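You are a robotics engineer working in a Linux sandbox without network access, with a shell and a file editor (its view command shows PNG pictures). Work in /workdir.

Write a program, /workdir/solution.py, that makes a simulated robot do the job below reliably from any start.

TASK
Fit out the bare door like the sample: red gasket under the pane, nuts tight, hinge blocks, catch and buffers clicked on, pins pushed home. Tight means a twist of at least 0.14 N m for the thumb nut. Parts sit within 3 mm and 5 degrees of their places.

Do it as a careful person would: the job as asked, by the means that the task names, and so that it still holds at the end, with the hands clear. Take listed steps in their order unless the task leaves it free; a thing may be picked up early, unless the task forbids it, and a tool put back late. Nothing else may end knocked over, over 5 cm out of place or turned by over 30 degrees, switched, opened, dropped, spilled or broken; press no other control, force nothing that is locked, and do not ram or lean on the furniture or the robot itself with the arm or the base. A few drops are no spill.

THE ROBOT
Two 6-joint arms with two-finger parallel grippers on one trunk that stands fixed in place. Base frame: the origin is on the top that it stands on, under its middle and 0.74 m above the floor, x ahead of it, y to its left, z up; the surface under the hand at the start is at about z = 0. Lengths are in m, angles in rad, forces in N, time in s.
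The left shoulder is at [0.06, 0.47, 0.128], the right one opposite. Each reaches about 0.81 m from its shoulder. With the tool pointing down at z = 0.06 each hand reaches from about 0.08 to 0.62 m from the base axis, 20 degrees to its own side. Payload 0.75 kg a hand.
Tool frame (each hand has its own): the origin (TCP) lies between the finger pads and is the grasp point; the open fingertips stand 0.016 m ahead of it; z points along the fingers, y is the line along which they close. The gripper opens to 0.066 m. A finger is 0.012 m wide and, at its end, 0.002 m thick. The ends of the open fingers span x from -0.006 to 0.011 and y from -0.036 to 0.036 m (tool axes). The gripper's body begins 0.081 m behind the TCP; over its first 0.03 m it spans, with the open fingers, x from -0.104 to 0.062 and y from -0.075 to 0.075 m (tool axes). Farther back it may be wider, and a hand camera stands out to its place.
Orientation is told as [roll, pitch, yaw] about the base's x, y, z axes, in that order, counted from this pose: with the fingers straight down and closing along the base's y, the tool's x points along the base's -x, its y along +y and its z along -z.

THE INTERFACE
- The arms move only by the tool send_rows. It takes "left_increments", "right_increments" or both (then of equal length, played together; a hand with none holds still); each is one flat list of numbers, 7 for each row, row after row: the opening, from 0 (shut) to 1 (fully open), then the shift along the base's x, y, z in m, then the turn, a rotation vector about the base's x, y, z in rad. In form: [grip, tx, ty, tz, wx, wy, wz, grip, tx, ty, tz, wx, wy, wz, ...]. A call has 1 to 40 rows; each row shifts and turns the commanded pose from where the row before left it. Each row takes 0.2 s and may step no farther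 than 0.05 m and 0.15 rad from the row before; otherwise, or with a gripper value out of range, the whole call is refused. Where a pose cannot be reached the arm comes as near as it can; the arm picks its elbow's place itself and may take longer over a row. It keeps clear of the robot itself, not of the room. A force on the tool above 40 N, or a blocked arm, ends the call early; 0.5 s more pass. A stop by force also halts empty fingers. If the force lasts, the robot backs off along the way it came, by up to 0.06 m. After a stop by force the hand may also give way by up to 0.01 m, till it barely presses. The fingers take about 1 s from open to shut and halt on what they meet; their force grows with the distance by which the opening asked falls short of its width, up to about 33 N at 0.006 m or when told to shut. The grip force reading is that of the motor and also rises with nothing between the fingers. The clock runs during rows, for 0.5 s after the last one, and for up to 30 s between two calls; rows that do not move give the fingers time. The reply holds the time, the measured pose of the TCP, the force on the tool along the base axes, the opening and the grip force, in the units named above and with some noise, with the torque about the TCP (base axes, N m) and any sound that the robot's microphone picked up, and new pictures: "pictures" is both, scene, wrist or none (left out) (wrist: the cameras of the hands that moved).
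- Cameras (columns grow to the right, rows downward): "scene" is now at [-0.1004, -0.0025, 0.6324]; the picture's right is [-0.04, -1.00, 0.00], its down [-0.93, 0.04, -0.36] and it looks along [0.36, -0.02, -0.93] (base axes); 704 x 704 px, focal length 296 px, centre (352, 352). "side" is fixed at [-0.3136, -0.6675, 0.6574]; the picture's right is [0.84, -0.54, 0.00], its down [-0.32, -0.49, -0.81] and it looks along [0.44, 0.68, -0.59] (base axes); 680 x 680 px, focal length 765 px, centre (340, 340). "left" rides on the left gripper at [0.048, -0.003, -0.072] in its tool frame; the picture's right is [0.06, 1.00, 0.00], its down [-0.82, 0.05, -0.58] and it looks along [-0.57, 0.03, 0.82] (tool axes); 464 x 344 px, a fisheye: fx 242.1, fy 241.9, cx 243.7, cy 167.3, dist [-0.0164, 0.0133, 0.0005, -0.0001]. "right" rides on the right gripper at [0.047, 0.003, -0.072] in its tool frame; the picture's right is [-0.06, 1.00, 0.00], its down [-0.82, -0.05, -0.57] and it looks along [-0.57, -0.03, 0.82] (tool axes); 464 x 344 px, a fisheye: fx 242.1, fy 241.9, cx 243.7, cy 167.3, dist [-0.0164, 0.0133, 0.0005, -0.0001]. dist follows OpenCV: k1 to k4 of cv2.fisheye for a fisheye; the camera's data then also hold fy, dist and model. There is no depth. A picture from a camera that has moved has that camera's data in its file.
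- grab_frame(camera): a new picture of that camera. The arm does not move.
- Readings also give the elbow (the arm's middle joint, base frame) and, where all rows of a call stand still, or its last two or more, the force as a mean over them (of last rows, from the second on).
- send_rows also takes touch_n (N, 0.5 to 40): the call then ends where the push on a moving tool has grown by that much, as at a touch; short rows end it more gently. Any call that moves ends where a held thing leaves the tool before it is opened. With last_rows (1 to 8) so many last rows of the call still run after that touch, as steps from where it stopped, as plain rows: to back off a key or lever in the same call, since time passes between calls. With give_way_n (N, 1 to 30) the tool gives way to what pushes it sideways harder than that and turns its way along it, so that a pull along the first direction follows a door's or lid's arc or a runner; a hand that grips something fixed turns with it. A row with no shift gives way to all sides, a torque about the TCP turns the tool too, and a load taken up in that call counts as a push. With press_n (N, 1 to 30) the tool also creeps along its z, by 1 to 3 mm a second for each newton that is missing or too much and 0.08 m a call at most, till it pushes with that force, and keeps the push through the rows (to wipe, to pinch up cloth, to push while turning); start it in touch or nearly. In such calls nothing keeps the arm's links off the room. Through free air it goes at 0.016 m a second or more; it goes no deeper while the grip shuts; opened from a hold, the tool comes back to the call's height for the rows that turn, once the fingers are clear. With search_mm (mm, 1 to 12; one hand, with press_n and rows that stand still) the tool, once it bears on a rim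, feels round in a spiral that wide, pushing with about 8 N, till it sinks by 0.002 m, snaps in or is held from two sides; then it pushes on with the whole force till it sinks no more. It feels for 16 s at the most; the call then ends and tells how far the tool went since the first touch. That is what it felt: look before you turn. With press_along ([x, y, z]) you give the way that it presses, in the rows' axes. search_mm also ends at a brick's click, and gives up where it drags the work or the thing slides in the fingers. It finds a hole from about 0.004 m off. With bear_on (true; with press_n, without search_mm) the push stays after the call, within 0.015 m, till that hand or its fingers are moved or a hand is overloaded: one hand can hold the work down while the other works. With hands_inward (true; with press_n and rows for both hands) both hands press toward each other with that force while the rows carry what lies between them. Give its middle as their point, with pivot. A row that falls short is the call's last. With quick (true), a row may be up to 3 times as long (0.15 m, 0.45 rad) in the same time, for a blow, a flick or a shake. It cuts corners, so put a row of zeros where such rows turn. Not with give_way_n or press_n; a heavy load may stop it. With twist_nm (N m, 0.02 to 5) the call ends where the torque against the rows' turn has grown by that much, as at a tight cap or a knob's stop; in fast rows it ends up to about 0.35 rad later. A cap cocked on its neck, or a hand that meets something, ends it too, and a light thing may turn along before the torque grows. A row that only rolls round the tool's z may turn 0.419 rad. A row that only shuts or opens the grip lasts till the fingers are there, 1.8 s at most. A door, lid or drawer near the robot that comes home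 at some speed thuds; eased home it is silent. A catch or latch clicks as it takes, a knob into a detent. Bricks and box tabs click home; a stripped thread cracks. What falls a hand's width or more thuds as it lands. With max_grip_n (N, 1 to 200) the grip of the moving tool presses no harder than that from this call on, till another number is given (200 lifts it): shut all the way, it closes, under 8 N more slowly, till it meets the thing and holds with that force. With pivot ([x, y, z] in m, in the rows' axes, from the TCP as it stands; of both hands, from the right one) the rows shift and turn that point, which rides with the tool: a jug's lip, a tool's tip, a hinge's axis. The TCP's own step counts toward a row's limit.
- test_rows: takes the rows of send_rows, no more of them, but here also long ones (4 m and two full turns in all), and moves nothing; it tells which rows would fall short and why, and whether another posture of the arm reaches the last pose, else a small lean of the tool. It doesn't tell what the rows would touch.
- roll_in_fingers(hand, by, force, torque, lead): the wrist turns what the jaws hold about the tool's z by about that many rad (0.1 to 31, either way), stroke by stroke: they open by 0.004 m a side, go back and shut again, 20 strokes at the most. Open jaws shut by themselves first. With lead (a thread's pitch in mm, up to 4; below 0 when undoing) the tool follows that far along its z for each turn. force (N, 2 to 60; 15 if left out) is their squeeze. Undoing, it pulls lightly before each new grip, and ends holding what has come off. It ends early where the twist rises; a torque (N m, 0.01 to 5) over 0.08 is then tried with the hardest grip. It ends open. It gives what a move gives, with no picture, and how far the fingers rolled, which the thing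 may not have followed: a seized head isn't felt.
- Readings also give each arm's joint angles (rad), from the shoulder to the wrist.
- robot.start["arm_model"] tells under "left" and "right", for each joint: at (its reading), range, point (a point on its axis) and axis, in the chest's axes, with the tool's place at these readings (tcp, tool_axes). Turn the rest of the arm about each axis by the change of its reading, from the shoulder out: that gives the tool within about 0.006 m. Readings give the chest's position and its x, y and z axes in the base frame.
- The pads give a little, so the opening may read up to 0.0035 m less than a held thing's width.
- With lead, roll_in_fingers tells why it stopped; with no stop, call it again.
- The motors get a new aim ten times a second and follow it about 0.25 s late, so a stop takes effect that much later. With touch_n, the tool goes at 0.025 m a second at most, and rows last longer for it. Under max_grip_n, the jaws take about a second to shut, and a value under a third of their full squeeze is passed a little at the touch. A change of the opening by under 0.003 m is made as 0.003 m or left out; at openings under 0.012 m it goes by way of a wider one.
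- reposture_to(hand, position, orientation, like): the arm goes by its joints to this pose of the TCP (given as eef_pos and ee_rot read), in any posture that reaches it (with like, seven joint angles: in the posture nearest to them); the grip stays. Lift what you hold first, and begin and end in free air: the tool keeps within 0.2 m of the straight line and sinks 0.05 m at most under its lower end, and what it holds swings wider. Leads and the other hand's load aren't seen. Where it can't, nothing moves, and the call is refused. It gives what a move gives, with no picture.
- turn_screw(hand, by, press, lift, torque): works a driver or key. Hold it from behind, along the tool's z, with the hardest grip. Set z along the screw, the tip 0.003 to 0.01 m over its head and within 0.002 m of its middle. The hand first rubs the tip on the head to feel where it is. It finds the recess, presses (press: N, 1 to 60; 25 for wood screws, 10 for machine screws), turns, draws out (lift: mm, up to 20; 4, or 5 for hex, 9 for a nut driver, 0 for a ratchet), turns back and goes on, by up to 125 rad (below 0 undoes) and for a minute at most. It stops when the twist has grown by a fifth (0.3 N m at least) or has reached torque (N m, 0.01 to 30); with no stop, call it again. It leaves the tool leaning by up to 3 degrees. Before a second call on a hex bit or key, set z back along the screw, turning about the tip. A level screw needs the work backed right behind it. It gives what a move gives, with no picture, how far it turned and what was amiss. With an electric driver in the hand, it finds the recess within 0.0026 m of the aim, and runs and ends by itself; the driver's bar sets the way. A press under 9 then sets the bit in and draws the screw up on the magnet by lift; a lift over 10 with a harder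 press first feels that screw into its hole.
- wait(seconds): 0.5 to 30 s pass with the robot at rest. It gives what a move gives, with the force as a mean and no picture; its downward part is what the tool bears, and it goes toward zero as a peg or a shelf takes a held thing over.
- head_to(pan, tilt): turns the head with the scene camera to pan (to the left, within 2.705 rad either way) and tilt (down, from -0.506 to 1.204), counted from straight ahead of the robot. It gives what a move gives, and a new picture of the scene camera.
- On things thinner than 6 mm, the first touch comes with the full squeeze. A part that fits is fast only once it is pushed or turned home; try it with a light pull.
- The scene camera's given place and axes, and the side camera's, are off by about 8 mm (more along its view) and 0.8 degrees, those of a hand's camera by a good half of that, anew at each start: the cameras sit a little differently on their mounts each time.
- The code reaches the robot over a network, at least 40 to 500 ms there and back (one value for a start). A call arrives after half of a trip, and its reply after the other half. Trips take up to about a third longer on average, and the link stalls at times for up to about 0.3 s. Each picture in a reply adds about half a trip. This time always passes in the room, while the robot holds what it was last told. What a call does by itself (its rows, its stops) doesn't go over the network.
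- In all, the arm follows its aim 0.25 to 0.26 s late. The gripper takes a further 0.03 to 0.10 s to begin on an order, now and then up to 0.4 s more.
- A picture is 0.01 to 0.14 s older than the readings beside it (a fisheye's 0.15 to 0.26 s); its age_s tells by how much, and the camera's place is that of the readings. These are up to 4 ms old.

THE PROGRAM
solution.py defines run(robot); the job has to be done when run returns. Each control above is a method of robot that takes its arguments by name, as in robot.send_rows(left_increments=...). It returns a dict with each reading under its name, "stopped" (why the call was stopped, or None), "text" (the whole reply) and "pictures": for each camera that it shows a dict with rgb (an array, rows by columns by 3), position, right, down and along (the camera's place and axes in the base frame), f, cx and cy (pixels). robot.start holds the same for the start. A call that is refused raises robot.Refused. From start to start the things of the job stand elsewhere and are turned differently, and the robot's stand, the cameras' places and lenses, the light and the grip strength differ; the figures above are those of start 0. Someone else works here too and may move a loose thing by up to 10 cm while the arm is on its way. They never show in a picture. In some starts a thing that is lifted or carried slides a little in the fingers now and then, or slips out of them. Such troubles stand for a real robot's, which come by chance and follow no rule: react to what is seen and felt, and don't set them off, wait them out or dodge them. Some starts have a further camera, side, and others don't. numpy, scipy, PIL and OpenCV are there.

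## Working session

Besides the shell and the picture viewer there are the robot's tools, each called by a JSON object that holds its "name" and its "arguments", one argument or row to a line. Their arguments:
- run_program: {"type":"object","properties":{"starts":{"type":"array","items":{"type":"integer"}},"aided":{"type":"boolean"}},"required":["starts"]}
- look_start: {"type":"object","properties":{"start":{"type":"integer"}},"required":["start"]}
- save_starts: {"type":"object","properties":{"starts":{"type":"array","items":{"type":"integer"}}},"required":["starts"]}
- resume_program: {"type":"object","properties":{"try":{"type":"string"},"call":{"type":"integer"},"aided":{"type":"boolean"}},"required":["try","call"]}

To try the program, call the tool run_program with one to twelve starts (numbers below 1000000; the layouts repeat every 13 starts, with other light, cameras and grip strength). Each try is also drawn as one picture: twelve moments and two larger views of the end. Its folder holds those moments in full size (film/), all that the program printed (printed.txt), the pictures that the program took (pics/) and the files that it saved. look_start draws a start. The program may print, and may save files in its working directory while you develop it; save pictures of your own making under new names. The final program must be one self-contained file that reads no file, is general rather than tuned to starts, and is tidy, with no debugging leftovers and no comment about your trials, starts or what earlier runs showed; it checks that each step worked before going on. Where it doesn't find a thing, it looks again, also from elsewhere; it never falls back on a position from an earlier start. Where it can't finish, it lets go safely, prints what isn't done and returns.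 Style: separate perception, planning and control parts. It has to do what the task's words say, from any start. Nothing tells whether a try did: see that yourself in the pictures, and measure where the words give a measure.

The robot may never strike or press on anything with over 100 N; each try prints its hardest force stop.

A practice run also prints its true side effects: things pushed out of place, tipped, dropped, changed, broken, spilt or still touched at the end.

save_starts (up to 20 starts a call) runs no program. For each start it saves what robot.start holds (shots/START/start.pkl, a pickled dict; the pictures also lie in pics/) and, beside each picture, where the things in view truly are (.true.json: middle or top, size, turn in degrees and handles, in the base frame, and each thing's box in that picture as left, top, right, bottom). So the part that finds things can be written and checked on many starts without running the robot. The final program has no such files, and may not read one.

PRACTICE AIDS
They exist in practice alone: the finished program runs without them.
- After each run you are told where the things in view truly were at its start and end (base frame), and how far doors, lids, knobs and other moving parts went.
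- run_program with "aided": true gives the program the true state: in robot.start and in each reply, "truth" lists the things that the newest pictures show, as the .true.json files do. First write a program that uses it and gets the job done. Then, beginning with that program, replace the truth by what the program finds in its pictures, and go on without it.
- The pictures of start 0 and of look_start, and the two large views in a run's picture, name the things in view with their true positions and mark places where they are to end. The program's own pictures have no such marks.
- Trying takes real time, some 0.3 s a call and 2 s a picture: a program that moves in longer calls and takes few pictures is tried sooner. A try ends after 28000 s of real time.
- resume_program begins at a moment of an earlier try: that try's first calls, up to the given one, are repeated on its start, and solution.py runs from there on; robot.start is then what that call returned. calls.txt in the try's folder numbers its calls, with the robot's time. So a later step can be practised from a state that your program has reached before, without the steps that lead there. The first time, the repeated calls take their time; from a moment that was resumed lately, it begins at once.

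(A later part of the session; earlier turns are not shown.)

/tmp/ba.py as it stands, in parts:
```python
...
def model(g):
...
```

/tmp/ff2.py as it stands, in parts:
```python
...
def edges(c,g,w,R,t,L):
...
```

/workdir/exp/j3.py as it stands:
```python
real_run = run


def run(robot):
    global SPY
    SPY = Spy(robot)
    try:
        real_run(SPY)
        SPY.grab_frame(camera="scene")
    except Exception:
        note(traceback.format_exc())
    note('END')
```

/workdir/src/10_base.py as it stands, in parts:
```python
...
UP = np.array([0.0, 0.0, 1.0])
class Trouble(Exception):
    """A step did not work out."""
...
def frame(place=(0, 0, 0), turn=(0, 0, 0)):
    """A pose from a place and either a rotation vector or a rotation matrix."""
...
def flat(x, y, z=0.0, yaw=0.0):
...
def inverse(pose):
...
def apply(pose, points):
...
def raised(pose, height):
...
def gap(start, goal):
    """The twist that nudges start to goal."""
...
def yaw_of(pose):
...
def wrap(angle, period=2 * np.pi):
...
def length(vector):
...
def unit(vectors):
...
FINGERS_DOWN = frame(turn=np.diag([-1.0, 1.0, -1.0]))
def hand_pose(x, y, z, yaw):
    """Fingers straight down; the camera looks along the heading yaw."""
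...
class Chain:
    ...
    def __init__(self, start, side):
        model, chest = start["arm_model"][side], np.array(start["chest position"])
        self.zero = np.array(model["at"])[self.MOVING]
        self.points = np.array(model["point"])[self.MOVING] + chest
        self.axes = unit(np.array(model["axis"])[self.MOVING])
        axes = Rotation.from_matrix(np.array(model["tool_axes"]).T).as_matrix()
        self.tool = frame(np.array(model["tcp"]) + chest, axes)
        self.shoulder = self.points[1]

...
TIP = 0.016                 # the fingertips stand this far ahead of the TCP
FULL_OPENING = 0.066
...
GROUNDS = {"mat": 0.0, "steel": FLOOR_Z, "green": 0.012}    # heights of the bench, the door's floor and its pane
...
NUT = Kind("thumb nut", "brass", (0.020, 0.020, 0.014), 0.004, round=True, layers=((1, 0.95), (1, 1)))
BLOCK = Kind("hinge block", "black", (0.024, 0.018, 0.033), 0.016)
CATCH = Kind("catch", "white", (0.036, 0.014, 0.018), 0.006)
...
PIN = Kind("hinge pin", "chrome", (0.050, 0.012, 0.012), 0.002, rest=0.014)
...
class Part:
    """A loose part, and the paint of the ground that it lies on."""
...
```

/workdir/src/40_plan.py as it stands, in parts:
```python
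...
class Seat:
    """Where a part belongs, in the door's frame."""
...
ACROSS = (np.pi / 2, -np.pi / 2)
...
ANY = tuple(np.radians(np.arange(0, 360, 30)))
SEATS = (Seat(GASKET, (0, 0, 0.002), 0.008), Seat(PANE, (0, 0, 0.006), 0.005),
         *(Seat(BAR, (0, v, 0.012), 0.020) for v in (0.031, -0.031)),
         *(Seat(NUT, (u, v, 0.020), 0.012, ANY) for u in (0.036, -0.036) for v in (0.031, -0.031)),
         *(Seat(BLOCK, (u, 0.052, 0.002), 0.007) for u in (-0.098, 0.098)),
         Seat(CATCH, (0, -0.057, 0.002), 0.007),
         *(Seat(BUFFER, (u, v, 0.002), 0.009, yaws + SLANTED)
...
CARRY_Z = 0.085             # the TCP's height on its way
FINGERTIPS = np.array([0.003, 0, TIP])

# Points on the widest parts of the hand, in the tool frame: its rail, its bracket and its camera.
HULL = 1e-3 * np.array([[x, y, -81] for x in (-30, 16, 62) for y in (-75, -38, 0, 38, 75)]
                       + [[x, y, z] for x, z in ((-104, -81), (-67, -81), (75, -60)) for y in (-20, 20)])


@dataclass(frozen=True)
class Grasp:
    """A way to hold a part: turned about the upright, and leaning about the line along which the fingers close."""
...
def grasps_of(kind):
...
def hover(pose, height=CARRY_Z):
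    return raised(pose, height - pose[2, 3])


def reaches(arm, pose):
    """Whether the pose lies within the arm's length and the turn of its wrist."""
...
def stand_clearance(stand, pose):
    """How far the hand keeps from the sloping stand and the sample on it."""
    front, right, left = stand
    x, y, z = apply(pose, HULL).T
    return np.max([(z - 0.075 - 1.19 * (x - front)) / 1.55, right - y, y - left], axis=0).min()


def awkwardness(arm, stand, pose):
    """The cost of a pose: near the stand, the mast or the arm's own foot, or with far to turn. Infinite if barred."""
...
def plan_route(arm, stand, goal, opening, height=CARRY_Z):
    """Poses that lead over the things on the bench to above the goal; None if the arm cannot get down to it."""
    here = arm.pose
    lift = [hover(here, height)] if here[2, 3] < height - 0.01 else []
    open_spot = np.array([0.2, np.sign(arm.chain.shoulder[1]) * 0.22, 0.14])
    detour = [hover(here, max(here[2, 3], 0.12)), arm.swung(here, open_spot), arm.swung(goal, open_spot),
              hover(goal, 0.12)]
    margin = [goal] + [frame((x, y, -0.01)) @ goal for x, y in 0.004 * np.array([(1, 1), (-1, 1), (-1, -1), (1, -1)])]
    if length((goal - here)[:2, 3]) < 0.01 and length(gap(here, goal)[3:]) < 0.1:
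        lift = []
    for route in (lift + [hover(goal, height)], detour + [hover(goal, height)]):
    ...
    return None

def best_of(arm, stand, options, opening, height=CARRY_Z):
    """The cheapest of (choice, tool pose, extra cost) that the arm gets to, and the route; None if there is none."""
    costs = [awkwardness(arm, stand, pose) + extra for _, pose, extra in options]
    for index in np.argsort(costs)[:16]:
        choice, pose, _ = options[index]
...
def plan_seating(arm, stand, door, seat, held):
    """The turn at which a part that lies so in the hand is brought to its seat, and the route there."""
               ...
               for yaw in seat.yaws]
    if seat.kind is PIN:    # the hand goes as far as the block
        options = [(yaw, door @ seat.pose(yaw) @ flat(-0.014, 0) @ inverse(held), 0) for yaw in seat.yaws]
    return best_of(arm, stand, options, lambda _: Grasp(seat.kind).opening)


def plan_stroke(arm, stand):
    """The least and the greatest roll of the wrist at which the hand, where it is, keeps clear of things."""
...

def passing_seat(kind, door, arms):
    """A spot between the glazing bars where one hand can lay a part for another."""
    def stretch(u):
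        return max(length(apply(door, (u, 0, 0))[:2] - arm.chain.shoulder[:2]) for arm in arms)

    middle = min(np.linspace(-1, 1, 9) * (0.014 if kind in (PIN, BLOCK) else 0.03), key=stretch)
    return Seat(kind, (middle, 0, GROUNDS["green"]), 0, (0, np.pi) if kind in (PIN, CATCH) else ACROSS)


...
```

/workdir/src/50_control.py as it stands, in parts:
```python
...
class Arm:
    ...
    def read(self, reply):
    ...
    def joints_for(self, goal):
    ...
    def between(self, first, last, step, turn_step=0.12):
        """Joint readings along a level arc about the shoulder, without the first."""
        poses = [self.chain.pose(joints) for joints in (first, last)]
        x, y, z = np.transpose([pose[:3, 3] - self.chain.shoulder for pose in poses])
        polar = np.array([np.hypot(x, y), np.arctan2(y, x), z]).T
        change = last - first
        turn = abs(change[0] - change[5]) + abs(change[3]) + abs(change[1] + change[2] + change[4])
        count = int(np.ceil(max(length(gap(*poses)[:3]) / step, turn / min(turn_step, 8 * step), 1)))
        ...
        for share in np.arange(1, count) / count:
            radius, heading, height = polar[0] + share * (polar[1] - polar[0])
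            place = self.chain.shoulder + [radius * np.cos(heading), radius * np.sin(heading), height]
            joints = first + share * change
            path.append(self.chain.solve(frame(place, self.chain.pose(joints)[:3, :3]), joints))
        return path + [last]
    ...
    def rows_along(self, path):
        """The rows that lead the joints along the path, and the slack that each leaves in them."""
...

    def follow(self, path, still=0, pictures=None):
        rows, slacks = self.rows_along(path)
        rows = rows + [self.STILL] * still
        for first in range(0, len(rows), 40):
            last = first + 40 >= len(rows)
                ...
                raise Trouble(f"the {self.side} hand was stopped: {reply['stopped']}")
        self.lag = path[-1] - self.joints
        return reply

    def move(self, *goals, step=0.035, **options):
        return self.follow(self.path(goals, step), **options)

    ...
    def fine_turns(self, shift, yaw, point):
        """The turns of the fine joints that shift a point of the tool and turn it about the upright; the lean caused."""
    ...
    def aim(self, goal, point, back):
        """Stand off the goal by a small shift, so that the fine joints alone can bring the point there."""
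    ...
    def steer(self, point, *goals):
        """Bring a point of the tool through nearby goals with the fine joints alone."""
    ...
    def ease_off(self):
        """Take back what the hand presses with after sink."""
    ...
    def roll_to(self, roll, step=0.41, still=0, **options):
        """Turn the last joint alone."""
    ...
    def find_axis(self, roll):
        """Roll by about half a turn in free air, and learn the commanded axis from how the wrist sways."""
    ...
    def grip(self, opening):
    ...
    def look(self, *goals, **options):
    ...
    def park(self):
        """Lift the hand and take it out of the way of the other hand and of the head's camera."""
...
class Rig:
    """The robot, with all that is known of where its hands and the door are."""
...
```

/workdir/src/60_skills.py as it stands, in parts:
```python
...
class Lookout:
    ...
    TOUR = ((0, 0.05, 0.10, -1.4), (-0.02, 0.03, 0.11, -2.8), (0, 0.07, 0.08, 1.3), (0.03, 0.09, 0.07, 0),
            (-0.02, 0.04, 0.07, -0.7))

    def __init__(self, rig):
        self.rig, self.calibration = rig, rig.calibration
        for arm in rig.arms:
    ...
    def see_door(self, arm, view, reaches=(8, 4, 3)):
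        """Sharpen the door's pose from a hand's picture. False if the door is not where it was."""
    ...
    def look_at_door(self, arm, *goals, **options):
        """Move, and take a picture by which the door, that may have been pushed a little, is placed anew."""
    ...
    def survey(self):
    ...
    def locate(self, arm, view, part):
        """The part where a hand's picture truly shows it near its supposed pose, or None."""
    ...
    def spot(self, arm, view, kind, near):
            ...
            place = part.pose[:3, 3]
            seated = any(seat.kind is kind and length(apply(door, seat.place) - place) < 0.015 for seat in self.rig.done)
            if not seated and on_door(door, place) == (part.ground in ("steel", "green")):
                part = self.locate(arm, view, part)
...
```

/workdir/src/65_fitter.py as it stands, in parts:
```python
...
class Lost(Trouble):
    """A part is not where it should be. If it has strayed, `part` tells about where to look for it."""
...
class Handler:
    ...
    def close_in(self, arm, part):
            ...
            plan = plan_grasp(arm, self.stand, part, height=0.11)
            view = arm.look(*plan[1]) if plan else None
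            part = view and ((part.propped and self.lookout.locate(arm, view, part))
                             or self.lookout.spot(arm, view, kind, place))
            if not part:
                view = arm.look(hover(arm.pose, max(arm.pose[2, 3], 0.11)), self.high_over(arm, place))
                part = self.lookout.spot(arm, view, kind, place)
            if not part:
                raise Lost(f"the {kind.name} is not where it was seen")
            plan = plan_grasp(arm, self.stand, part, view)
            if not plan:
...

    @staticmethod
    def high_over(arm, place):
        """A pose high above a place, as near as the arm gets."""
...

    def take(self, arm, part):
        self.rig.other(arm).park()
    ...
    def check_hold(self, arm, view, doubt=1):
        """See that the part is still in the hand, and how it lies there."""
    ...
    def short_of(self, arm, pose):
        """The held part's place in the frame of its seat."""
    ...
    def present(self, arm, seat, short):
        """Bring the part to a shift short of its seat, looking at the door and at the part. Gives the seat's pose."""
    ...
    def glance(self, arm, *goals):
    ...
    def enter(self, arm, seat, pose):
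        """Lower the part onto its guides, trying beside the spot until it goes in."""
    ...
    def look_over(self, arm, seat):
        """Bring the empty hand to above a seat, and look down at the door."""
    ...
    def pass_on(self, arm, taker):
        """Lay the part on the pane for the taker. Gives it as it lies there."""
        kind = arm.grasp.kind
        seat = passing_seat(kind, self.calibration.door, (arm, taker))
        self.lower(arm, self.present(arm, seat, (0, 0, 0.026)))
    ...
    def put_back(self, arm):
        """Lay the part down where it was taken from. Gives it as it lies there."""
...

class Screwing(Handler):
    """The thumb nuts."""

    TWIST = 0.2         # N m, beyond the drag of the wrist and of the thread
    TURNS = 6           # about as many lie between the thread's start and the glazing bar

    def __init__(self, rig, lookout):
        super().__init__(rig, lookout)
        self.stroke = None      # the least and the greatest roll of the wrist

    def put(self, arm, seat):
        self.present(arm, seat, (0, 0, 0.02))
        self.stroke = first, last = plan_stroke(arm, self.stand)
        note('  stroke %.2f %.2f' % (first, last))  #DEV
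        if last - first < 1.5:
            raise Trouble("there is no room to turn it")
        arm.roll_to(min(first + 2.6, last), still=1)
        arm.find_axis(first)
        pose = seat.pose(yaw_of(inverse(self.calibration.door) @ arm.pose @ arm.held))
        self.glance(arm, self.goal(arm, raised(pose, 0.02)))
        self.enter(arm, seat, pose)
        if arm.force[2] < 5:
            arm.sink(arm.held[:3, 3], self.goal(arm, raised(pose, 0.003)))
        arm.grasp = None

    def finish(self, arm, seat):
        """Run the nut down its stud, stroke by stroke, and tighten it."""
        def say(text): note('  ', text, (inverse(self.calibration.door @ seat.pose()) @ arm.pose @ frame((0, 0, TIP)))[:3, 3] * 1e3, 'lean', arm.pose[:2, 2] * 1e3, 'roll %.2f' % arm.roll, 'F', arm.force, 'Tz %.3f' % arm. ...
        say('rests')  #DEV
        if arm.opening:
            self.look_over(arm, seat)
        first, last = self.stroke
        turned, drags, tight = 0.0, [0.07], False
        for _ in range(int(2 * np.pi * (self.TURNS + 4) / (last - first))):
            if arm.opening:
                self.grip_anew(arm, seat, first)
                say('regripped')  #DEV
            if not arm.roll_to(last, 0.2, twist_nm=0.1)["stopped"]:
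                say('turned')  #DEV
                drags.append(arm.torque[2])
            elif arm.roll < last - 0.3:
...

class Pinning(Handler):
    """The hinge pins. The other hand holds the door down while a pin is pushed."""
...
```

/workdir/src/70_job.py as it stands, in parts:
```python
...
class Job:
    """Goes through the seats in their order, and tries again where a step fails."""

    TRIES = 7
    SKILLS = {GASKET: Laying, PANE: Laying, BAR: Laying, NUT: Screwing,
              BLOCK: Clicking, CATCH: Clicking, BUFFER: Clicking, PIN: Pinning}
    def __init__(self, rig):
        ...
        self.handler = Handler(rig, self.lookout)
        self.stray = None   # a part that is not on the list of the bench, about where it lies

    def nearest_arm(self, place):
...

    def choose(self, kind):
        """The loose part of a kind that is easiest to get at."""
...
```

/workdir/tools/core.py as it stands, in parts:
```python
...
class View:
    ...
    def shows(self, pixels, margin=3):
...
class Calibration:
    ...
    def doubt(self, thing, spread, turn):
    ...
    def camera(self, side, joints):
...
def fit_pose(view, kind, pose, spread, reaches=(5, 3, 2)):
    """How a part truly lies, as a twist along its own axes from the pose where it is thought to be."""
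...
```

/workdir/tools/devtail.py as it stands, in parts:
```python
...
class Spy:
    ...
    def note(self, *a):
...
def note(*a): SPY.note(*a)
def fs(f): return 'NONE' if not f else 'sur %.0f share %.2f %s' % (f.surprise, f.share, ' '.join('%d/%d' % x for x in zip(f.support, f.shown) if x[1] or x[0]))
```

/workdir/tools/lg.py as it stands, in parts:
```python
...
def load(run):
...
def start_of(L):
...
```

```bash
cd /workdir && cp -r src old/src_011 && python3 - <<'E'
import re
def sub(f,a,b,n=1):
    s=open(f).read(); assert s.count(a)>=1,(f,a); assert n==0 or s.count(a)==n,(f,a,s.count(a)); open(f,'w').write(s.replace(a,b))
B,C,P,S,F,J='src/10_base.py','src/50_control.py','src/40_plan.py','src/60_skills.py','src/65_fitter.py','src/70_job.py'
sub(B,'''        self.zero = np.array(model["at"])[self.MOVING]
''','''        self.zero = np.array(model["at"])[self.MOVING]
        self.limits = np.array(model["range"])[self.MOVING].T + [[0.03], [-0.03]]
''')
# paths
sub(C,'''        """Joint readings along a level arc about the shoulder, without the first."""
        poses = [self.chain.pose(joints) for joints in (first, last)]
        x, y, z = np.transpose([pose[:3, 3] - self.chain.shoulder for pose in poses])
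        polar = np.array([np.hypot(x, y), np.arctan2(y, x), z]).T
        change = last - first
''','''        """Joint readings, without the first, along a straight line that bends only to go round the shoulder."""
        poses = [self.chain.pose(joints) for joints in (first, last)]
        x, y, z = np.transpose([pose[:3, 3] - self.chain.shoulder for pose in poses])
        radii, headings, change = np.hypot(x, y), np.arctan2(y, x), last - first
''')
sub(C,'''            radius, heading, height = polar[0] + share * (polar[1] - polar[0])
            place = self.chain.shoulder + [radius * np.cos(heading), radius * np.sin(heading), height]
            joints = first + share * change
''','''            east, north, height = (values[0] + share * (values[1] - values[0]) for values in (x, y, z))
            radius, heading = np.hypot(east, north), np.arctan2(north, east)
            if abs(headings[1] - headings[0]) > 0.3:
                heading = headings[0] + share * (headings[1] - headings[0])
                chord = np.sin(np.ptp(headings)) / np.sum(np.sin(np.abs(headings - heading)) / radii[::-1])
                radius = max(chord, min(*radii, 0.22))
            place = self.chain.shoulder + [radius * np.cos(heading), radius * np.sin(heading), height]
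            joints = first + share * change
''')
sub(C,'''    def follow(self, path, still=0, pictures=None):
        rows, slacks = self.rows_along(path)
''','''    def follow(self, path, still=0, pictures=None):
        path = np.clip(path, *self.chain.limits)
        rows, slacks = self.rows_along(path)
''')
sub(C,'''        self.lag = path[-1] - self.joints
        return reply
''','''        self.lag = path[-1] - self.joints
        if length(gap(self.chain.pose(self.joints), self.chain.pose(path[-1]))[:3]) > 0.03:
            raise Trouble(f"the {self.side} hand falls short")
        return reply
''')
sub(P,'''    return raised(pose, height - pose[2, 3])
''','''    """The pose drawn back along the fingers to a height."""
    return pose @ frame((0, 0, (height - pose[2, 3]) / pose[2, 2]))
''')
sub(P,'''# Points on the widest parts of the hand, in the tool frame: its rail, its bracket and its camera.
HULL = 1e-3 * np.array([[x, y, -81] for x in (-30, 16, 62) for y in (-75, -38, 0, 38, 75)]
                       + [[x, y, z] for x, z in ((-104, -81), (-67, -81), (75, -60)) for y in (-20, 20)])
''','''# Points on the widest parts of the hand, in the tool frame: its rail, its bracket and its camera.
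HULL = 1e-3 * np.array([[x, y, -81] for x in (-30, 16, 62) for y in (-75, -38, 0, 38, 75)]
                       + [[x, y, z] for x, z in ((-104, -81), (-67, -81), (75, -60)) for y in (-20, 20)])
OPEN_TIPS = FINGERTIPS + [[0, -0.036, 0], [0, 0.036, 0]]
''')
sub(P,'''    x, y, z = apply(pose, HULL).T
    return np.max([(z - 0.075 - 1.19 * (x - front)) / 1.55, right - y, y - left], axis=0).min()
''','''    x, y, z = apply(pose, np.vstack([HULL, OPEN_TIPS])).T
    return np.max([(z - 0.075 - 1.19 * (x - front)) / 1.55, right - y, y - left], axis=0).min()
''')
sub(P,'''    if length((goal - here)[:2, 3]) < 0.01 and length(gap(here, goal)[3:]) < 0.1:
''','''    if length((hover(goal) - hover(here))[:2, 3]) < 0.01 and length(gap(here, goal)[3:]) < 0.1:
''')
sub(P,"np.argsort(costs)[:16]","np.argsort(costs)[:30]")
sub(P,'''def passing_seat(kind, door, arms):
    """A spot between the glazing bars where one hand can lay a part for another."""
    def stretch(u):
        return max(length(apply(door, (u, 0, 0))[:2] - arm.chain.shoulder[:2]) for arm in arms)

    middle = min(np.linspace(-1, 1, 9) * (0.014 if kind in (PIN, BLOCK) else 0.03), key=stretch)
    return Seat(kind, (middle, 0, GROUNDS["green"]), 0, (0, np.pi) if kind in (PIN, CATCH) else ACROSS)
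''','''def passing_seat(kind, door, giver, taker):
    """A spot between the glazing bars where one hand can lay a part for another."""
    def stretch(u):
        return max(length(apply(door, (u, 0, 0))[:2] - arm.chain.shoulder[:2]) for arm in (giver, taker))

    middle = min(np.linspace(-1, 1, 9) * {PIN: 0.008, BLOCK: 0.014}.get(kind, 0.03), key=stretch)
    place, yaws = (middle, 0, GROUNDS["green"]), (0, np.pi) if kind is CATCH else ACROSS
    if kind is PIN:     # it can be taken one way round only
        yaws = [yaw for yaw in (0, np.pi, 0.25, -0.25, np.pi + 0.25, np.pi - 0.25)
                if all(reaches(taker, door @ flat(*place, yaw + off) @ Grasp(PIN).tool) for off in (-0.2, 0.2))]
    return Seat(kind, place, 0, tuple(yaws))


def plan_view(arm, stand, place):
    """The route to a pose from which the hand's camera overlooks a place on the bench."""
    offset = place[:2] - arm.chain.shoulder[:2]
    spot = arm.chain.shoulder[:2] + unit(offset) * np.clip(length(offset), 0.2, 0.5)
    poses = [hand_pose(*unit(spot) * max(length(spot), 0.15), 0.16, yaw) for yaw in ANY]
    plan = best_of(arm, stand, [(pose, pose, 0) for pose in poses], lambda _: FULL_OPENING, 0.16)
    return plan and plan[1]
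''')
sub(P,'''    if seat.kind is PIN:    # the hand goes as far as the block
        options = [(yaw, door @ seat.pose(yaw) @ flat(-0.014, 0) @ inverse(held), 0) for yaw in seat.yaws]
''','''    if seat.kind is PIN:    # the hand goes as far as the block
        options = [(yaw, door @ seat.pose(yaw) @ flat(-0.014 * bool(seat.entry), 0) @ inverse(held),
                    abs(wrap(yaw, np.pi))) for yaw in seat.yaws]
''')
sub(F,"seat = passing_seat(kind, self.calibration.door, (arm, taker))","seat = passing_seat(kind, self.calibration.door, arm, taker)")
sub(F,'''            view = arm.look(*plan[1]) if plan else None
            part = view and ((part.propped and self.lookout.locate(arm, view, part))
                             or self.lookout.spot(arm, view, kind, place))
            if not part:
                view = arm.look(hover(arm.pose, max(arm.pose[2, 3], 0.11)), self.high_over(arm, place))
                part = self.lookout.spot(arm, view, kind, place)
            if not part:
                raise Lost(f"the {kind.name} is not where it was seen")
''','''            view = arm.look(*plan[1]) if plan else None
            part = view and self.lookout.recognise(arm, view, part)
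            if not part:
                view, part = self.lookout.look_for(arm, kind, place)
            if not part:
                raise Lost(f"the {kind.name} is not where it was seen")
''')
s=open(F).read(); a=s.index('    @staticmethod\n    def high_over'); b=s.index('    def take(self'); open(F,'w').write(s[:a]+s[b:])
s=open(S).read()
s+='''
    def recognise(self, arm, view, part):
        """The part as a hand's picture shows it, where it is thought to lie or near by; or None."""
        if part.propped or part.ground == "green":
            return self.locate(arm, view, part) or self.spot(arm, view, part.kind, part.pose[:3, 3])
        return self.spot(arm, view, part.kind, part.pose[:3, 3]) or self.locate(arm, view, part)

    def look_for(self, arm, kind, place):
        """Look down on a place from higher up. Gives the picture and the part in it, or None for either."""
        arm.opening = FULL_OPENING
        route = plan_view(arm, self.bench.stand, place)
        view = route and arm.look(*route)
        return view, view and self.spot(arm, view, kind, place)

    def search(self, kind):
        """Go over the door and the bench with the hands' cameras until a loose part of a kind shows."""
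        door = self.calibration.door
        ends = sorted(apply(door, [(u, 0, 0) for u in (-0.07, 0.07)]), key=lambda place: place[1])
        for arm, end in zip(self.rig.arms, ends):
            self.rig.other(arm).park()
            side = np.sign(arm.chain.shoulder[1])
            for place in [end] + [np.array([x, side * y, 0]) for x, y in self.SWEEP]:
                part = self.look_for(arm, kind, place)[1]
                if part:
                    return part
        raise Trouble(f"no loose {kind.name} is to be found")
'''
s=s.replace('''            (-0.02, 0.04, 0.07, -0.7))
''','''            (-0.02, 0.04, 0.07, -0.7))
    # Places on each side of the bench over which a lost part is looked for.
    SWEEP = ((0.06, 0.1), (0.02, 0.26), (0.18, 0.22), (0.32, 0.2), (0.26, 0.38))
''')
open(S,'w').write(s)

# screwing
s=open(F).read(); a=s.index('class Screwing(Handler)'); b=s.index('class Pinning(Handler)')
s=s[:a]+'''class Screwing(Handler):
    """The thumb nuts. Twists are counted beyond the drag of the wrist and of the thread."""

    TIGHT, AMPLE = 0.14, 0.2    # N m; weak fingers slip before the twist is ample, and then try several times
    TURNS = 6                   # about as many lie between the thread's start and the glazing bar
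    OPENING = 0.034

    def __init__(self, rig, lookout):
        super().__init__(rig, lookout)
        self.stroke = None      # the least and the greatest roll of the wrist
        self.turned, self.drags, self.twists, self.stiff = 0.0, [0.07], [], False

    def put(self, arm, seat):
        self.present(arm, seat, (0, 0, 0.02))
        self.stroke = first, last = plan_stroke(arm, self.stand)
        note('  stroke %.2f %.2f' % (first, last))  #DEV
        if last - first < 1.5:
            raise Trouble("there is no room to turn it")
        arm.roll_to(min(first + 2.6, last), still=1)
        arm.find_axis(first)
        pose = seat.pose(yaw_of(inverse(self.calibration.door) @ arm.pose @ arm.held))
        self.glance(arm, self.goal(arm, raised(pose, 0.02)))
        self.enter(arm, seat, pose)
        if self.short_of(arm, pose)[2] > 0.0058 and arm.force[2] < 5:
            arm.steer(arm.held[:3, 3], self.goal(arm, raised(pose, 0.004)))
        arm.ease_off()
        arm.grasp, self.turned, self.twists, self.stiff = None, 0.0, [], False

    @property
    def tight(self):
        best = max(self.twists, default=0)
        return best > self.AMPLE or len(self.twists) >= (3 if best > self.TIGHT else 6)

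    def finish(self, arm, seat):
        """Run the nut down its stud, stroke by stroke, and tighten it."""
        def say(text): note('  ', text, (inverse(self.calibration.door @ seat.pose()) @ arm.pose @ frame((0, 0, TIP - arm.overhang * 0)))[:3, 3] * 1e3 - [0, 0, arm.overhang * 1e3], 'lean', arm.pose[:2, 2] * 1e3, 'roll %.2f' % arm.roll, 'F', arm.force, 'Tz %.3f' % arm.torque[2], 'w %.1f' % (arm.width * 1e3))  #DEV
        say('rests')  #DEV
        if not self.grips(arm) and self.height(arm, seat) is None:
            raise Lost("it is not on its stud", Part(NUT, self.calibration.door @ seat.pose(), "steel"))
        first, last = self.stroke
        for _ in range(int(2 * np.pi * (self.TURNS + 2) / (last - first)) + 7):
            if self.tight:
                break
            if not self.grips(arm):
                self.grip_anew(arm, seat, first)
                say('regripped')  #DEV
            if not self.stiff:
                self.stiff = bool(arm.roll_to(last, 0.2, twist_nm=0.1)["stopped"])
                say('stopped' if self.stiff else 'turned')  #DEV
                self.drags += [arm.torque[2]] * (not self.stiff)
            if self.stiff and arm.roll < last - 0.5:
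                self.tighten(arm)
            self.turned += arm.roll - first
            self.let_go(arm, seat)
        else:
            raise Trouble("it does not get tight")
        height = self.height(arm, seat)
        note('  SEATED turns %.2f' % (self.turned / 2 / np.pi), 'twists', np.array(self.twists) * 1e3)  #DEV
        if self.turned < 2 * np.pi * (self.TURNS - 0.7) and (height is None or height > 0.0025):
            self.twists = []
            raise Trouble("it jams before it is down")
        if max(self.twists) < self.TIGHT:
            print(f"The {seat} slips in the fingers at {max(self.twists):.2f} N m.")

    @staticmethod
    def grips(arm):
        return arm.opening == 0 and arm.width > 0.6 * NUT.size[0]

    def height(self, arm, seat):
        """Look from above how high the nut stands over the glazing bar. None if it is not on its stud."""
        arm.opening = self.OPENING
        view = self.look_over(arm, seat)
        for again in (False, True):
            if again:
                view = self.lookout.look_at_door(arm, hover(arm.pose @ flat(0.015, 0), 0.11))
            pose = raised(self.calibration.door @ seat.pose(), 0.002)
            fit = fit_pose(view, NUT, pose, [3e-4, 3e-4, 0.004, 0.005, 0.005, 0], (8, 4, 2))
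            note('  nut height', fs(fit), fit.values * 1e3 + [0, 0, 2, 0, 0, 0] if fit else '')  #DEV
            if fit and fit.share > 0.5:
                return 0.002 + fit.values[2]
        return None

    def tips_over_bar(self, arm, seat, height, point):
        """The upright pose that has a point of the tool on the stud's axis, at a height over the glazing bar."""
        place = apply(self.calibration.door, seat.place) + UP * (height + arm.overhang)
        return hand_pose(*place, yaw_of(arm.pose @ FINGERS_DOWN)) @ frame(-point)

    def let_go(self, arm, seat):
        """Open the fingers and lift them well off the glazing bar; first off the nut if they have slipped from it."""
        arm.ease_off()
        if not self.grips(arm):
            arm.move(raised(arm.pose, 0.02), step=0.008)
        arm.grip(self.OPENING)
        rise = arm.miss(self.tips_over_bar(arm, seat, 0.011, TIP * UP))[2]
        if rise > 0.003:
            arm.steer(TIP * UP, raised(arm.pose, rise))

    def grip_anew(self, arm, seat, roll):
        """Roll back, and shut the fingers round the nut again, wherever the door has crept.

        To spin it, it is taken on the wrist's axis; to tighten it, deep in the middle of the pads."""
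        self.calibration.doubt(self.calibration.DOOR, 0.001, 0.01)
        if not self.lookout.see_door(arm, arm.view(arm.roll_to(roll, still=2, pictures="wrist"))):
            self.look_over(arm, seat)
        point, height = (FINGERTIPS, 0.005) if self.stiff else (TIP * UP, 0.0065)
        goal = self.tips_over_bar(arm, seat, height, point)
        miss = arm.miss(goal, point)
        lean = miss[3:5] - arm.fine_turns(miss[:3], miss[5], point)[1]
        if length(lean) > 0.03 or length(miss[:2]) > 0.006 or miss[2] < -0.02:
            arm.move(raised(arm.pose, max(0.018 + miss[2], 0)), step=0.008)
            arm.aim(goal, point, 0.018 * UP)
            arm.steer(point, raised(goal, 0.016))
        for _ in range(4):
            miss = arm.miss(goal, point)
            note('    centre', miss * 1e3)  #DEV
            if length(miss[:2]) < 0.0009 and abs(miss[2]) < 0.0025:
                break
            arm.steer(point, raised(goal, -miss[2] * (abs(miss[2]) < 0.0025)))
        arm.grip(0)
        if not self.grips(arm):
            raise Trouble("the fingers miss it")

    def tighten(self, arm):
        """Turn on in small steps, until the twist is ample or the fingers have slipped over one of the nut's edges."""
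        felt, twist = [], 0.0
        while len(felt) < 17 and twist < self.AMPLE and arm.roll < 2.95 and self.grips(arm):
            arm.roll_to(arm.roll + 0.04, still=1)
            felt.append(arm.torque[2] - np.median(self.drags))
            twist = max(twist, np.sum(felt[-3:]) / 3)
        note('   felt', np.round(np.array(felt) * 1e2).astype(int), 'twist %.3f' % twist, 'drag %.3f' % np.median(self.drags), 'w %.1f' % (arm.width * 1e3))  #DEV
        if twist > 0.09:
            self.twists.append(twist)
        elif self.grips(arm) and not self.twists:
            self.stiff = False


'''+s[b:]
open(F,'w').write(s)

# job
s=open(J).read(); a=s.index('    def choose(self'); 
s=s[:a]+'''    def effort(self, arm, part):
        return min(awkwardness(arm, self.handler.stand, part.pose @ grasp.tool) for grasp in grasps_of(part.kind))

    def taker(self, part):
        """The nearer arm, unless only the other one gets at the part."""
        arm = self.nearest_arm(part.pose[:3, 3])
        other = self.rig.other(arm)
        return other if np.isinf(self.effort(arm, part)) and np.isfinite(self.effort(other, part)) else arm

    def choose(self, kind):
        """The loose part of a kind that is easiest to get at."""
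        def missed(part):
            return sum(length((part.pose - pose)[:2, 3]) < 0.03 for pose in self.misses)

        for again in (False, True):
            if again:
                self.lookout.survey()
            parts = [part for part in self.lookout.bench.parts if part.kind is kind and missed(part) < 2]
            if parts:
                return min(parts, key=lambda part: self.effort(self.taker(part), part) + 5 * missed(part))
        return self.lookout.search(kind)

    def fetch(self, seat):
        """Get a part into a hand that can bring it to the seat. Gives that arm."""
        arm = self.holder()
        if not arm:
            self.wanted = self.wanted or self.choose(seat.kind)
            arm = self.taker(self.wanted)
        for _ in range(4):
            if not arm.grasp:
                self.handler.take(arm, self.wanted)
            self.wanted = None
            if arm.grasp.final and plan_seating(arm, self.handler.stand, self.calibration.door, seat, arm.held):
                return arm
            if self.SKILLS[seat.kind] is Laying:
                break
            taker = self.nearest_arm(apply(self.calibration.door, seat.place))
            self.wanted, arm = self.handler.pass_on(arm, taker), taker
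        raise Trouble("no hand can bring it there")

    def regroup(self):
        """After a failed step: free and lift the hands, and see what they still hold."""
        for arm in self.rig.arms:
            here = arm.pose
            if not arm.grasp and arm.opening == 0 and arm.width > 0.003:
                arm.grip(arm.width + 0.01)
            if not arm.grasp and here[2, 3] < CARRY_Z:
                arm.move(raised(here, 0.02), hover(here, 0.11), step=0.015)
        arm = self.holder()
        if arm:
            self.wanted, here = None, arm.pose
            self.handler.check_hold(arm, arm.look(raised(here, 0.01), hover(here, max(here[2, 3], 0.1)), step=0.015))

    def fit(self, seat):
        skill, arm = self.SKILLS[seat.kind](self.rig, self.lookout), None
        self.wanted, self.misses = None, []
        for attempt in range(self.TRIES):
            try:
                if attempt:
                    self.regroup()
                if not arm:
                    if self.holder() and attempt % 3 == 2:
                        self.wanted = self.handler.put_back(self.holder())
                    holder = self.fetch(seat)
                    skill.put(holder, seat)
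                    arm = holder
                skill.finish(arm, seat)
                self.rig.done.append(seat)
                return
            except Trouble as trouble:
                note('TROUBLE', trouble)  #DEV
                print(f"The {seat}: {trouble}.")
                if isinstance(trouble, Lost):
                    self.misses += [self.wanted.pose] if self.wanted and not trouble.part else []
                    arm, self.wanted = None, trouble.part
                    if not trouble.part:
                        self.lookout.bench.parts = []
        raise Trouble(f"the {seat} could not be fitted")

    def work(self):
        try:
            for seat in SEATS:
                if seat not in self.rig.done:  #DEV
                    self.fit(seat)  #DEV
                continue  #DEV
                self.fit(seat)
        finally:
            if self.holder():
                self.handler.put_back(self.holder())


def run(robot):
    rig = Rig(robot)
    robot.rig = rig  #DEV
    for step in (lambda: Job(rig).work(), *(arm.park for arm in rig.arms)):
        try:
            step()
        except Trouble as trouble:
            print(f"Stopped: {trouble}.")
    missing = [str(seat) for seat in SEATS if seat not in rig.done]
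    print("Not done: " + "; ".join(missing) if missing else "The door is fitted out.")
'''
s=s.replace("    TRIES = 7\n","    TRIES = 10\n").replace('''        self.stray = None   # a part that is not on the list of the bench, about where it lies
''','''        self.wanted = None  # the loose part that is to be taken next, about where it lies
        self.misses = []    # the poses at which parts were looked for in vain
''')
open(J,'w').write(s)
E
sed -i 's/ - arm.overhang \* 0)))/)))/' src/65_fitter.py; cat tools/build.py; python3 tools/build.py && ./py tools/lint.py
```

```text
import sys,glob,re
src=''.join(open(f).read() for f in sorted(glob.glob('/workdir/src/*.py')))
clean=''.join(l for l in src.splitlines(True) if not l.rstrip().endswith('#DEV'))
open('/workdir/tools/core.py','w').write(clean)
if len(sys.argv)>1: src+='\n\n'+open('/workdir/tools/devtail.py').read()+''.join('\n\n'+open(f).read() for f in sys.argv[1:])
else: src=clean
open('/workdir/solution.py','w').write(src); compile(src,'solution.py','exec')
unused: ['run']
long lines: [596, 838, 934, 1126, 1312, 1383]
```

```bash
cd /workdir && python3 - <<'E'
def sub(f,a,b,n=1):
    s=open(f).read(); assert s.count(a)>=1,(f,a); assert n==0 or s.count(a)==n,(f,a,s.count(a)); open(f,'w').write(s.replace(a,b))
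B,C,P,S,F,J='src/10_base.py','src/50_control.py','src/40_plan.py','src/60_skills.py','src/65_fitter.py','src/70_job.py'
s=open(C).read(); a=s.index("            east, north, height = "); b=s.index("            joints = first + share * change")
s=s[:a]+'''            shares, sweep = np.array([1 - share, share]), np.ptp(headings) / np.pi
            chord = np.sinc(sweep) / np.sum(shares * np.sinc(shares * sweep) / radii)
            radius, heading = np.clip(chord, min(*radii, 0.22), max(radii)), shares @ headings
            place = self.chain.shoulder + [radius * np.cos(heading), radius * np.sin(heading), shares @ z]
'''+s[b:]
open(C,'w').write(s)
sub(S,'''            seated = any(seat.kind is kind and length(apply(door, seat.place) - place) < 0.015 for seat in self.rig.done)
''','''            seated = any(seat.kind.paint == kind.paint and length((apply(door, seat.place) - place)[:2]) < 0.018
                         for seat in self.rig.done)
''')
E
python3 tools/build.py exp/j3.py && cat > /tmp/t6.py <<'E'
import sys; sys.path.insert(0,'/workdir/tools')
from lg import *
L=load('011_start26'); st=start_of(L)
class R: start=st
rig=Rig(R); arm=rig.arms[1]
arm.joints=arm.joints_for(arm.parking)
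for g in (hand_pose(0.2,-0.04,0.11,1.3),hand_pose(-0.03,0.3,0.09,-2.0),hand_pose(0.3,0.62,0.1,0.5),hand_pose(0.33,0.2,0.1,0.5)):
    p=arm.path([g],0.035); print(np.array([arm.chain.pose(j)[:3,3] for j in p]).T*1e3)
print(arm.chain.limits)
E
./py /tmp/t6.py
```

```text
[[295.2 290.9 287.2 283.7 280.4 280.1 279.1 276.3 271.6 265.2 261.9 258.5 254.8 250.7 246.0 240.6 234.0 225.8 215.1 200.0]
 [588.2 560.3 535.2 512.2 490.7 470.1 449.7 429.4 409.5 390.0 368.7 346.1 321.6 294.5 263.6 227.7 184.5 130.4  59.4 -40.0]
 [195.5 191.0 186.5 182.0 177.5 173.0 168.5 164.0 159.5 155.0 150.5 146.0 141.5 137.0 132.5 128.0 123.5 119.0 114.5 110.0]]
[[234.8 243.5 249.3 252.2 252.2 249.2 243.2 234.4 222.9 208.9 192.5 174.2 154.0 132.4 109.7  86.2  62.3  38.3  14.7  -8.2 -30.0]
 [551.0 528.7 505.5 481.7 457.7 433.9 410.7 388.4 367.4 348.0 330.4 315.0 302.1 291.7 284.1 279.4 277.6 278.8 283.0 290.1 300.0]
 [194.8 189.5 184.3 179.0 173.8 168.6 163.3 158.1 152.9 147.6 142.4 137.1 131.9 126.7 121.4 116.2 111.0 105.7 100.5  95.2  90.0]]
[[ 300.0  300.0  300.0]
 [ 620.0  620.0  620.0]
 [ 166.7  133.3  100.0]]
[[ 302.2  304.3  306.2  308.1  310.0  311.8  313.7  315.7  317.9  320.3  323.0  326.1  330.0]
 [ 588.6  559.7  532.5  506.3  480.5  454.5  427.8  399.7  369.5  336.1  298.3  253.9  200.0]
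 [ 192.3  184.6  176.9  169.2  161.5  153.8  146.2  138.5  130.8  123.1  115.4  107.7  100.0]]
[[-3.0 -1.8  0.1 -3.0 -1.8 -3.0]
 [ 3.0  1.2  3.1  3.0  2.2  3.0]]
```

{"name": "run_program", "arguments": {
  "starts": [27,26],
  "aided": true
}}

```text
start 27: the program ran to its end; ended at 2438 s after 1547 calls; force stops 0; side effects: none; picture: runs/012_start27/film.png
truly, at the start (base frame, m): bare housing door middle [0.194, 0.075, 0.016], turned -111.0 degrees; window gasket middle [0.233, 0.345, 0.018], turned -91.0 degrees; laser window pane middle [0.317, 0.343, 0.019], turned -91.0 degrees; glazing bar middle [0.01, 0.279, 0.004], turned -107.0 degrees; glazing bar middle [0.124, 0.332, 0.004], turned -63.0 degrees; hinge pin middle [0.248, -0.2, 0.02], turned 70.0 degrees; hinge pin middle [0.28, -0.226, 0.02], turned 58.0 degrees; thumb nut middle [0.047, -0.167, 0.007], turned -96.0 degrees; thumb nut middle [0.049, -0.08, 0.007], turned -113.0 degrees; thumb nut middle [0.041, -0.209, 0.007], turned -115.0 degrees; thumb nut middle [0.028, -0.311, 0.007], turned -110.0 degrees; hinge block middle [0.236, -0.096, 0.016], turned -83.0 degrees; hinge block middle [0.153, -0.207, 0.016], turned -87.0 degrees; magnetic catch middle [0.149, -0.34, 0.009], turned -97.0 degrees; rubber buffer middle [0.105, -0.095, 0.009], turned -55.0 degrees; rubber buffer middle [0.091, -0.222, 0.009], turned -83.0 degrees
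truly, at the end (base frame, m): bare housing door middle [0.19, 0.074, 0.016], turned -113.0 degrees; window gasket middle [0.19, 0.073, 0.004], turned -113.0 degrees; laser window pane middle [0.19, 0.073, 0.009], turned -113.0 degrees; glazing bar middle [0.219, 0.061, 0.016], turned -114.0 degrees; glazing bar middle [0.162, 0.085, 0.016], turned -113.0 degrees; hinge pin middle [0.248, -0.2, 0.02], turned 70.0 degrees; hinge pin middle [0.28, -0.226, 0.02], turned 58.0 degrees; thumb nut middle [0.148, 0.052, 0.027], turned -106.0 degrees; thumb nut middle [0.233, 0.095, 0.027], turned 169.0 degrees; thumb nut middle [0.205, 0.028, 0.027], turned -27.0 degrees; thumb nut middle [0.175, 0.119, 0.027], turned 145.0 degrees; hinge block middle [0.236, -0.096, 0.016], turned -83.0 degrees; hinge block middle [0.196, 0.087, 0.028], turned -23.0 degrees; magnetic catch middle [0.149, -0.34, 0.009], turned -97.0 degrees; rubber buffer middle [0.105, -0.095, 0.009], turned -55.0 degrees; rubber buffer middle [0.091, -0.222, 0.009], turned -83.0 degrees
The hinge block at (-98, 52) mm on the door: no hand can bring it there.
The hinge block at (-98, 52) mm on the door: no hand can bring it there.
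The hinge block at (-98, 52) mm on the door: no hand can bring it there.
The hinge block at (-98, 52) mm on the door: no hand can bring it there.
The hinge block at (-98, 52) mm on the door: no hand can bring it there.
The hinge block at (-98, 52) mm on the door: no hand can bring it there.
The hinge block at (-98, 52) mm on the door: no hand can bring it there.
The hinge block at (-98, 52) mm on the door: no hand can bring it there.
The hinge block at (-98, 52) mm on the door: no hand can bring it there.
The hinge block at (-98, 52) mm on the door: no hand can bring it there.
Stopped: the hinge block at (-98, 52) mm on the door could not be fitted.
Not done: hinge block at (-98, 52) mm on the door; hinge block at (98, 52) mm on the door; catch at (0, -57) mm on the door; buffer at (104, 0) mm on the door; buffer at (104, -52) mm on the door; buffer at (-104, 0) mm on the door; buffer at (-104, -52) mm on the door; hinge pin at (-80, 52) mm on the door; hinge pin at (80, 52) mm on the door

start 26: the program ran to its end; ended at 1479 s after 909 calls; force stops 0; side effects: none; picture: runs/012_start26/film.png
truly, at the start (base frame, m): bare housing door middle [0.207, -0.029, 0.016], turned -96.0 degrees; window gasket middle [0.308, 0.232, 0.018], turned -62.0 degrees; laser window pane middle [0.382, 0.272, 0.019], turned -62.0 degrees; glazing bar middle [0.019, 0.29, 0.004], turned -99.0 degrees; glazing bar middle [0.138, 0.234, 0.004], turned -97.0 degrees; hinge pin middle [0.297, -0.264, 0.02], turned 106.0 degrees; hinge pin middle [0.339, -0.267, 0.02], turned 94.0 degrees; thumb nut middle [-0.011, -0.111, 0.007], turned -58.0 degrees; thumb nut middle [0.054, -0.254, 0.007], turned -83.0 degrees; thumb nut middle [0.057, -0.203,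 0.007], turned -127.0 degrees; thumb nut middle [-0.004, -0.26, 0.007], turned -123.0 degrees; hinge block middle [0.061, -0.106, 0.016], turned -89.0 degrees; hinge block middle [0.161, -0.287, 0.016], turned -116.0 degrees; magnetic catch middle [0.141, -0.368, 0.009], turned -59.0 degrees; rubber buffer middle [0.126, -0.227, 0.009], turned -89.0 degrees; rubber buffer middle [0.102, -0.271, 0.009], turned -64.0 degrees
truly, at the end (base frame, m): bare housing door middle [0.198, -0.036, 0.016], turned -96.0 degrees; window gasket middle [0.198, -0.036, 0.004], turned -96.0 degrees; laser window pane middle [0.198, -0.036, 0.009], turned -96.0 degrees; glazing bar middle [0.167, -0.033, 0.016], turned -97.0 degrees; glazing bar middle [0.229, -0.039, 0.016], turned -96.0 degrees; hinge pin middle [0.26, 0.057, 0.026], turned 173.0 degrees; hinge pin middle [0.239, -0.14, 0.026], turned 174.0 degrees; thumb nut middle [0.171, 0.003, 0.027], turned 131.0 degrees; thumb nut middle [0.163, -0.068, 0.027], turned -110.0 degrees; thumb nut middle [0.225, -0.075, 0.027], turned -18.0 degrees; thumb nut middle [0.233, -0.004, 0.027], turned -28.0 degrees; hinge block middle [0.239, -0.139, 0.018], turned -96.0 degrees; hinge block middle [0.26, 0.056, 0.018], turned -97.0 degrees; magnetic catch middle [0.141, -0.03, 0.011], turned 84.0 degrees; rubber buffer middle [0.209, 0.067, 0.011], turned -20.0 degrees; rubber buffer middle [0.187, -0.139, 0.011], turned 47.0 degrees
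The thumb nut at (-36, 31) mm on the door: the thumb nut is not where it was seen.
The thumb nut at (-36, -31) mm on the door: the right hand falls short.
The catch at (0, -57) mm on the door: the catch is not where it was seen.
The door is fitted out.
```

```bash
cd /workdir; grep -h "felt\|SEATED turns\|TROUBLE\|nut height" runs/012_start27/notes.txt | cut -c1-170 | head -42; echo; grep -h "felt\|SEATED turns\|TROUBLE\|nut height" runs/012_start26/notes.txt | cut -c1-170 | head -40; for s in 26 27; do ./py tools/doormoves.py 012_$s | cut -c1-130 | head; done
```

```text
[208 428s]    felt [  9  11  18  15  12  17  17  17  19  15  12  15   7  11  10   7  16] twist 0.177 drag 0.070 w 18.6
[234 463s]    felt [ 13  16  20  13  13  13   9  13  12   2   7   8   7  11  12  16  17] twist 0.163 drag 0.070 w 18.6
[259 494s]    felt [  5  14  17   4  21  13  13   4  14  14   3   3  11   2  10  10  15] twist 0.157 drag 0.070 w 18.6
[263 500s]   nut height sur 2 share 1.00 2/2 6/6 9/9 8/8 8/8 8/8 9/9 [ 0.2  0.2 -1.7 -1.1  0.8 -0.0]
[263 500s]   SEATED turns 6.39 twists [ 176.7  163.3  156.7]
[361 699s]    felt [ 7 12 11 15 15 15 14 14 -4 -2 11  7 10  9 13 10 11] twist 0.150 drag 0.080 w 17.7
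[388 734s]    felt [ 10  10   7   8   8   6   4   3   3   7  12  16  18  12  15  14   9] twist 0.153 drag 0.080 w 18.9
[412 764s]    felt [ 15  19  13  17  10  15   7   5   5   4   6   7  10  12  17  15  20] twist 0.173 drag 0.080 w 18.6
[416 770s]   nut height sur 2 share 0.92 4/4 6/6 6/9 7/8 8/8 8/8 9/9 [-0.3 -0.0 -2.0  0.0 -1.1 -0.0]
[416 770s]   SEATED turns 6.39 twists [ 150.0  153.3  173.3]
[557 1010s]    felt [12 10 12  9 11 12 -8  4  2 -1  1  9  6  3  0  0 -2] twist 0.113 drag 0.090 w 15.2
[583 1045s]    felt [ 13  12  15  13   7  14  10   8   6   0  11  15  16  15  15  19  15] twist 0.163 drag 0.090 w 18.9
[606 1075s]    felt [13 16 15 11 10 14 11  4  9 -1 -3  4  9 14 12 10 16] twist 0.147 drag 0.090 w 18.9
[610 1080s]   nut height sur 0 share 0.52 0/7 2/4 9/9 8/8 0/8 5/10 [ 0.0  0.0 -0.4 -0.2  0.1 -0.0]
[610 1080s]   SEATED turns 6.40 twists [ 113.3  163.3  146.7]
[744 1340s]    felt [ 2  8  5 18 10  8 10  8  3 11 -1 -2  2  4 11  8 16] twist 0.120 drag 0.100 w 18.6
[773 1378s]    felt [ 6  0  7  4 -1 -2  8  9 13 11 16 14 10  8  5  8  5] twist 0.137 drag 0.100 w 18.9
[798 1409s]    felt [  5   1   4   1   0   5   5  14  15  18  14  16  15   9   8   6  10] twist 0.160 drag 0.100 w 18.9
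[802 1415s]   nut height sur 1 share 0.68 8/8 5/5 0/1 0/7 7/8 4/10 8/8 [-0.0 -0.2 -0.7  0.8 -0.1 -0.0]
[802 1415s]   SEATED turns 6.36 twists [ 120.0  136.7  160.0]
[875 1533s] TROUBLE no hand can bring it there
[947 1630s] TROUBLE no hand can bring it there
[1022 1730s] TROUBLE no hand can bring it there
[1096 1829s] TROUBLE no hand can bring it there
[1171 1931s] TROUBLE no hand can bring it there
[1247 2032s] TROUBLE no hand can bring it there
[1323 2134s] TROUBLE no hand can bring it there
[1396 2232s] TROUBLE no hand can bring it there
[1470 2332s] TROUBLE no hand can bring it there
[1545 2433s] TROUBLE no hand can bring it there

[211 380s]    felt [ 19  20  16  17  12  15  12  12  10  10   1   3   8  12  19  17  19] twist 0.183 drag 0.090 w 18.5
[226 398s]    felt [ 22  22  17] twist 0.203 drag 0.090 w 18.8
[230 403s]   nut height sur 1 share 1.00 4/4 1/1 9/9 8/8 8/8 8/8 9/9 [-0.0  0.1 -1.3 -0.6  0.0 -0.0]
[230 403s]   SEATED turns 6.12 twists [ 183.3  203.3]
[317 574s]    felt [ 7 11 16 15 18 15 15  8  8 10 10  4 -1  5 11 20 16] twist 0.163 drag 0.070 w 18.5
[332 592s]    felt [  9  11  24  29] twist 0.213 drag 0.070 w 18.5
[336 596s]   nut height sur 1 share 0.57 6/6 5/9 0/8 0/8 8/8 8/8 [-0.1 -0.1 -2.1  0.2 -0.4 -0.0]
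[336 596s]   SEATED turns 6.15 twists [ 163.3  213.3]
[340 602s] TROUBLE the thumb nut is not where it was seen
[420 770s]    felt [ 22  16  22] twist 0.200 drag 0.060 w 18.5
[424 774s]   nut height sur 1 share 1.00 8/8 8/8 6/6 9/9 6/6 10/10 [ 0.2 -0.1 -1.9  0.4  0.5  0.0]
[424 774s]   SEATED turns 6.05 twists [ 200.0]
[439 788s] TROUBLE the right hand falls short
[509 931s]    felt [ 14  14  13  15  18  23  20] twist 0.203 drag 0.070 w 18.5
[513 936s]   nut height sur 2 share 1.00 8/8 8/8 5/5 7/7 8/8 10/10 [-0.1 -0.1 -2.4  0.6 -0.1 -0.0]
[513 936s]   SEATED turns 6.05 twists [ 203.3]
[657 1065s] TROUBLE the catch is not where it was seen
012_26
012_27
   689 place thumb nu [-1.0  3.0  0.0] tilt 0 l g0 n29 d[ 0.0  0.0  0.0] rz -5.69 {'twist_nm': 0.1}
```

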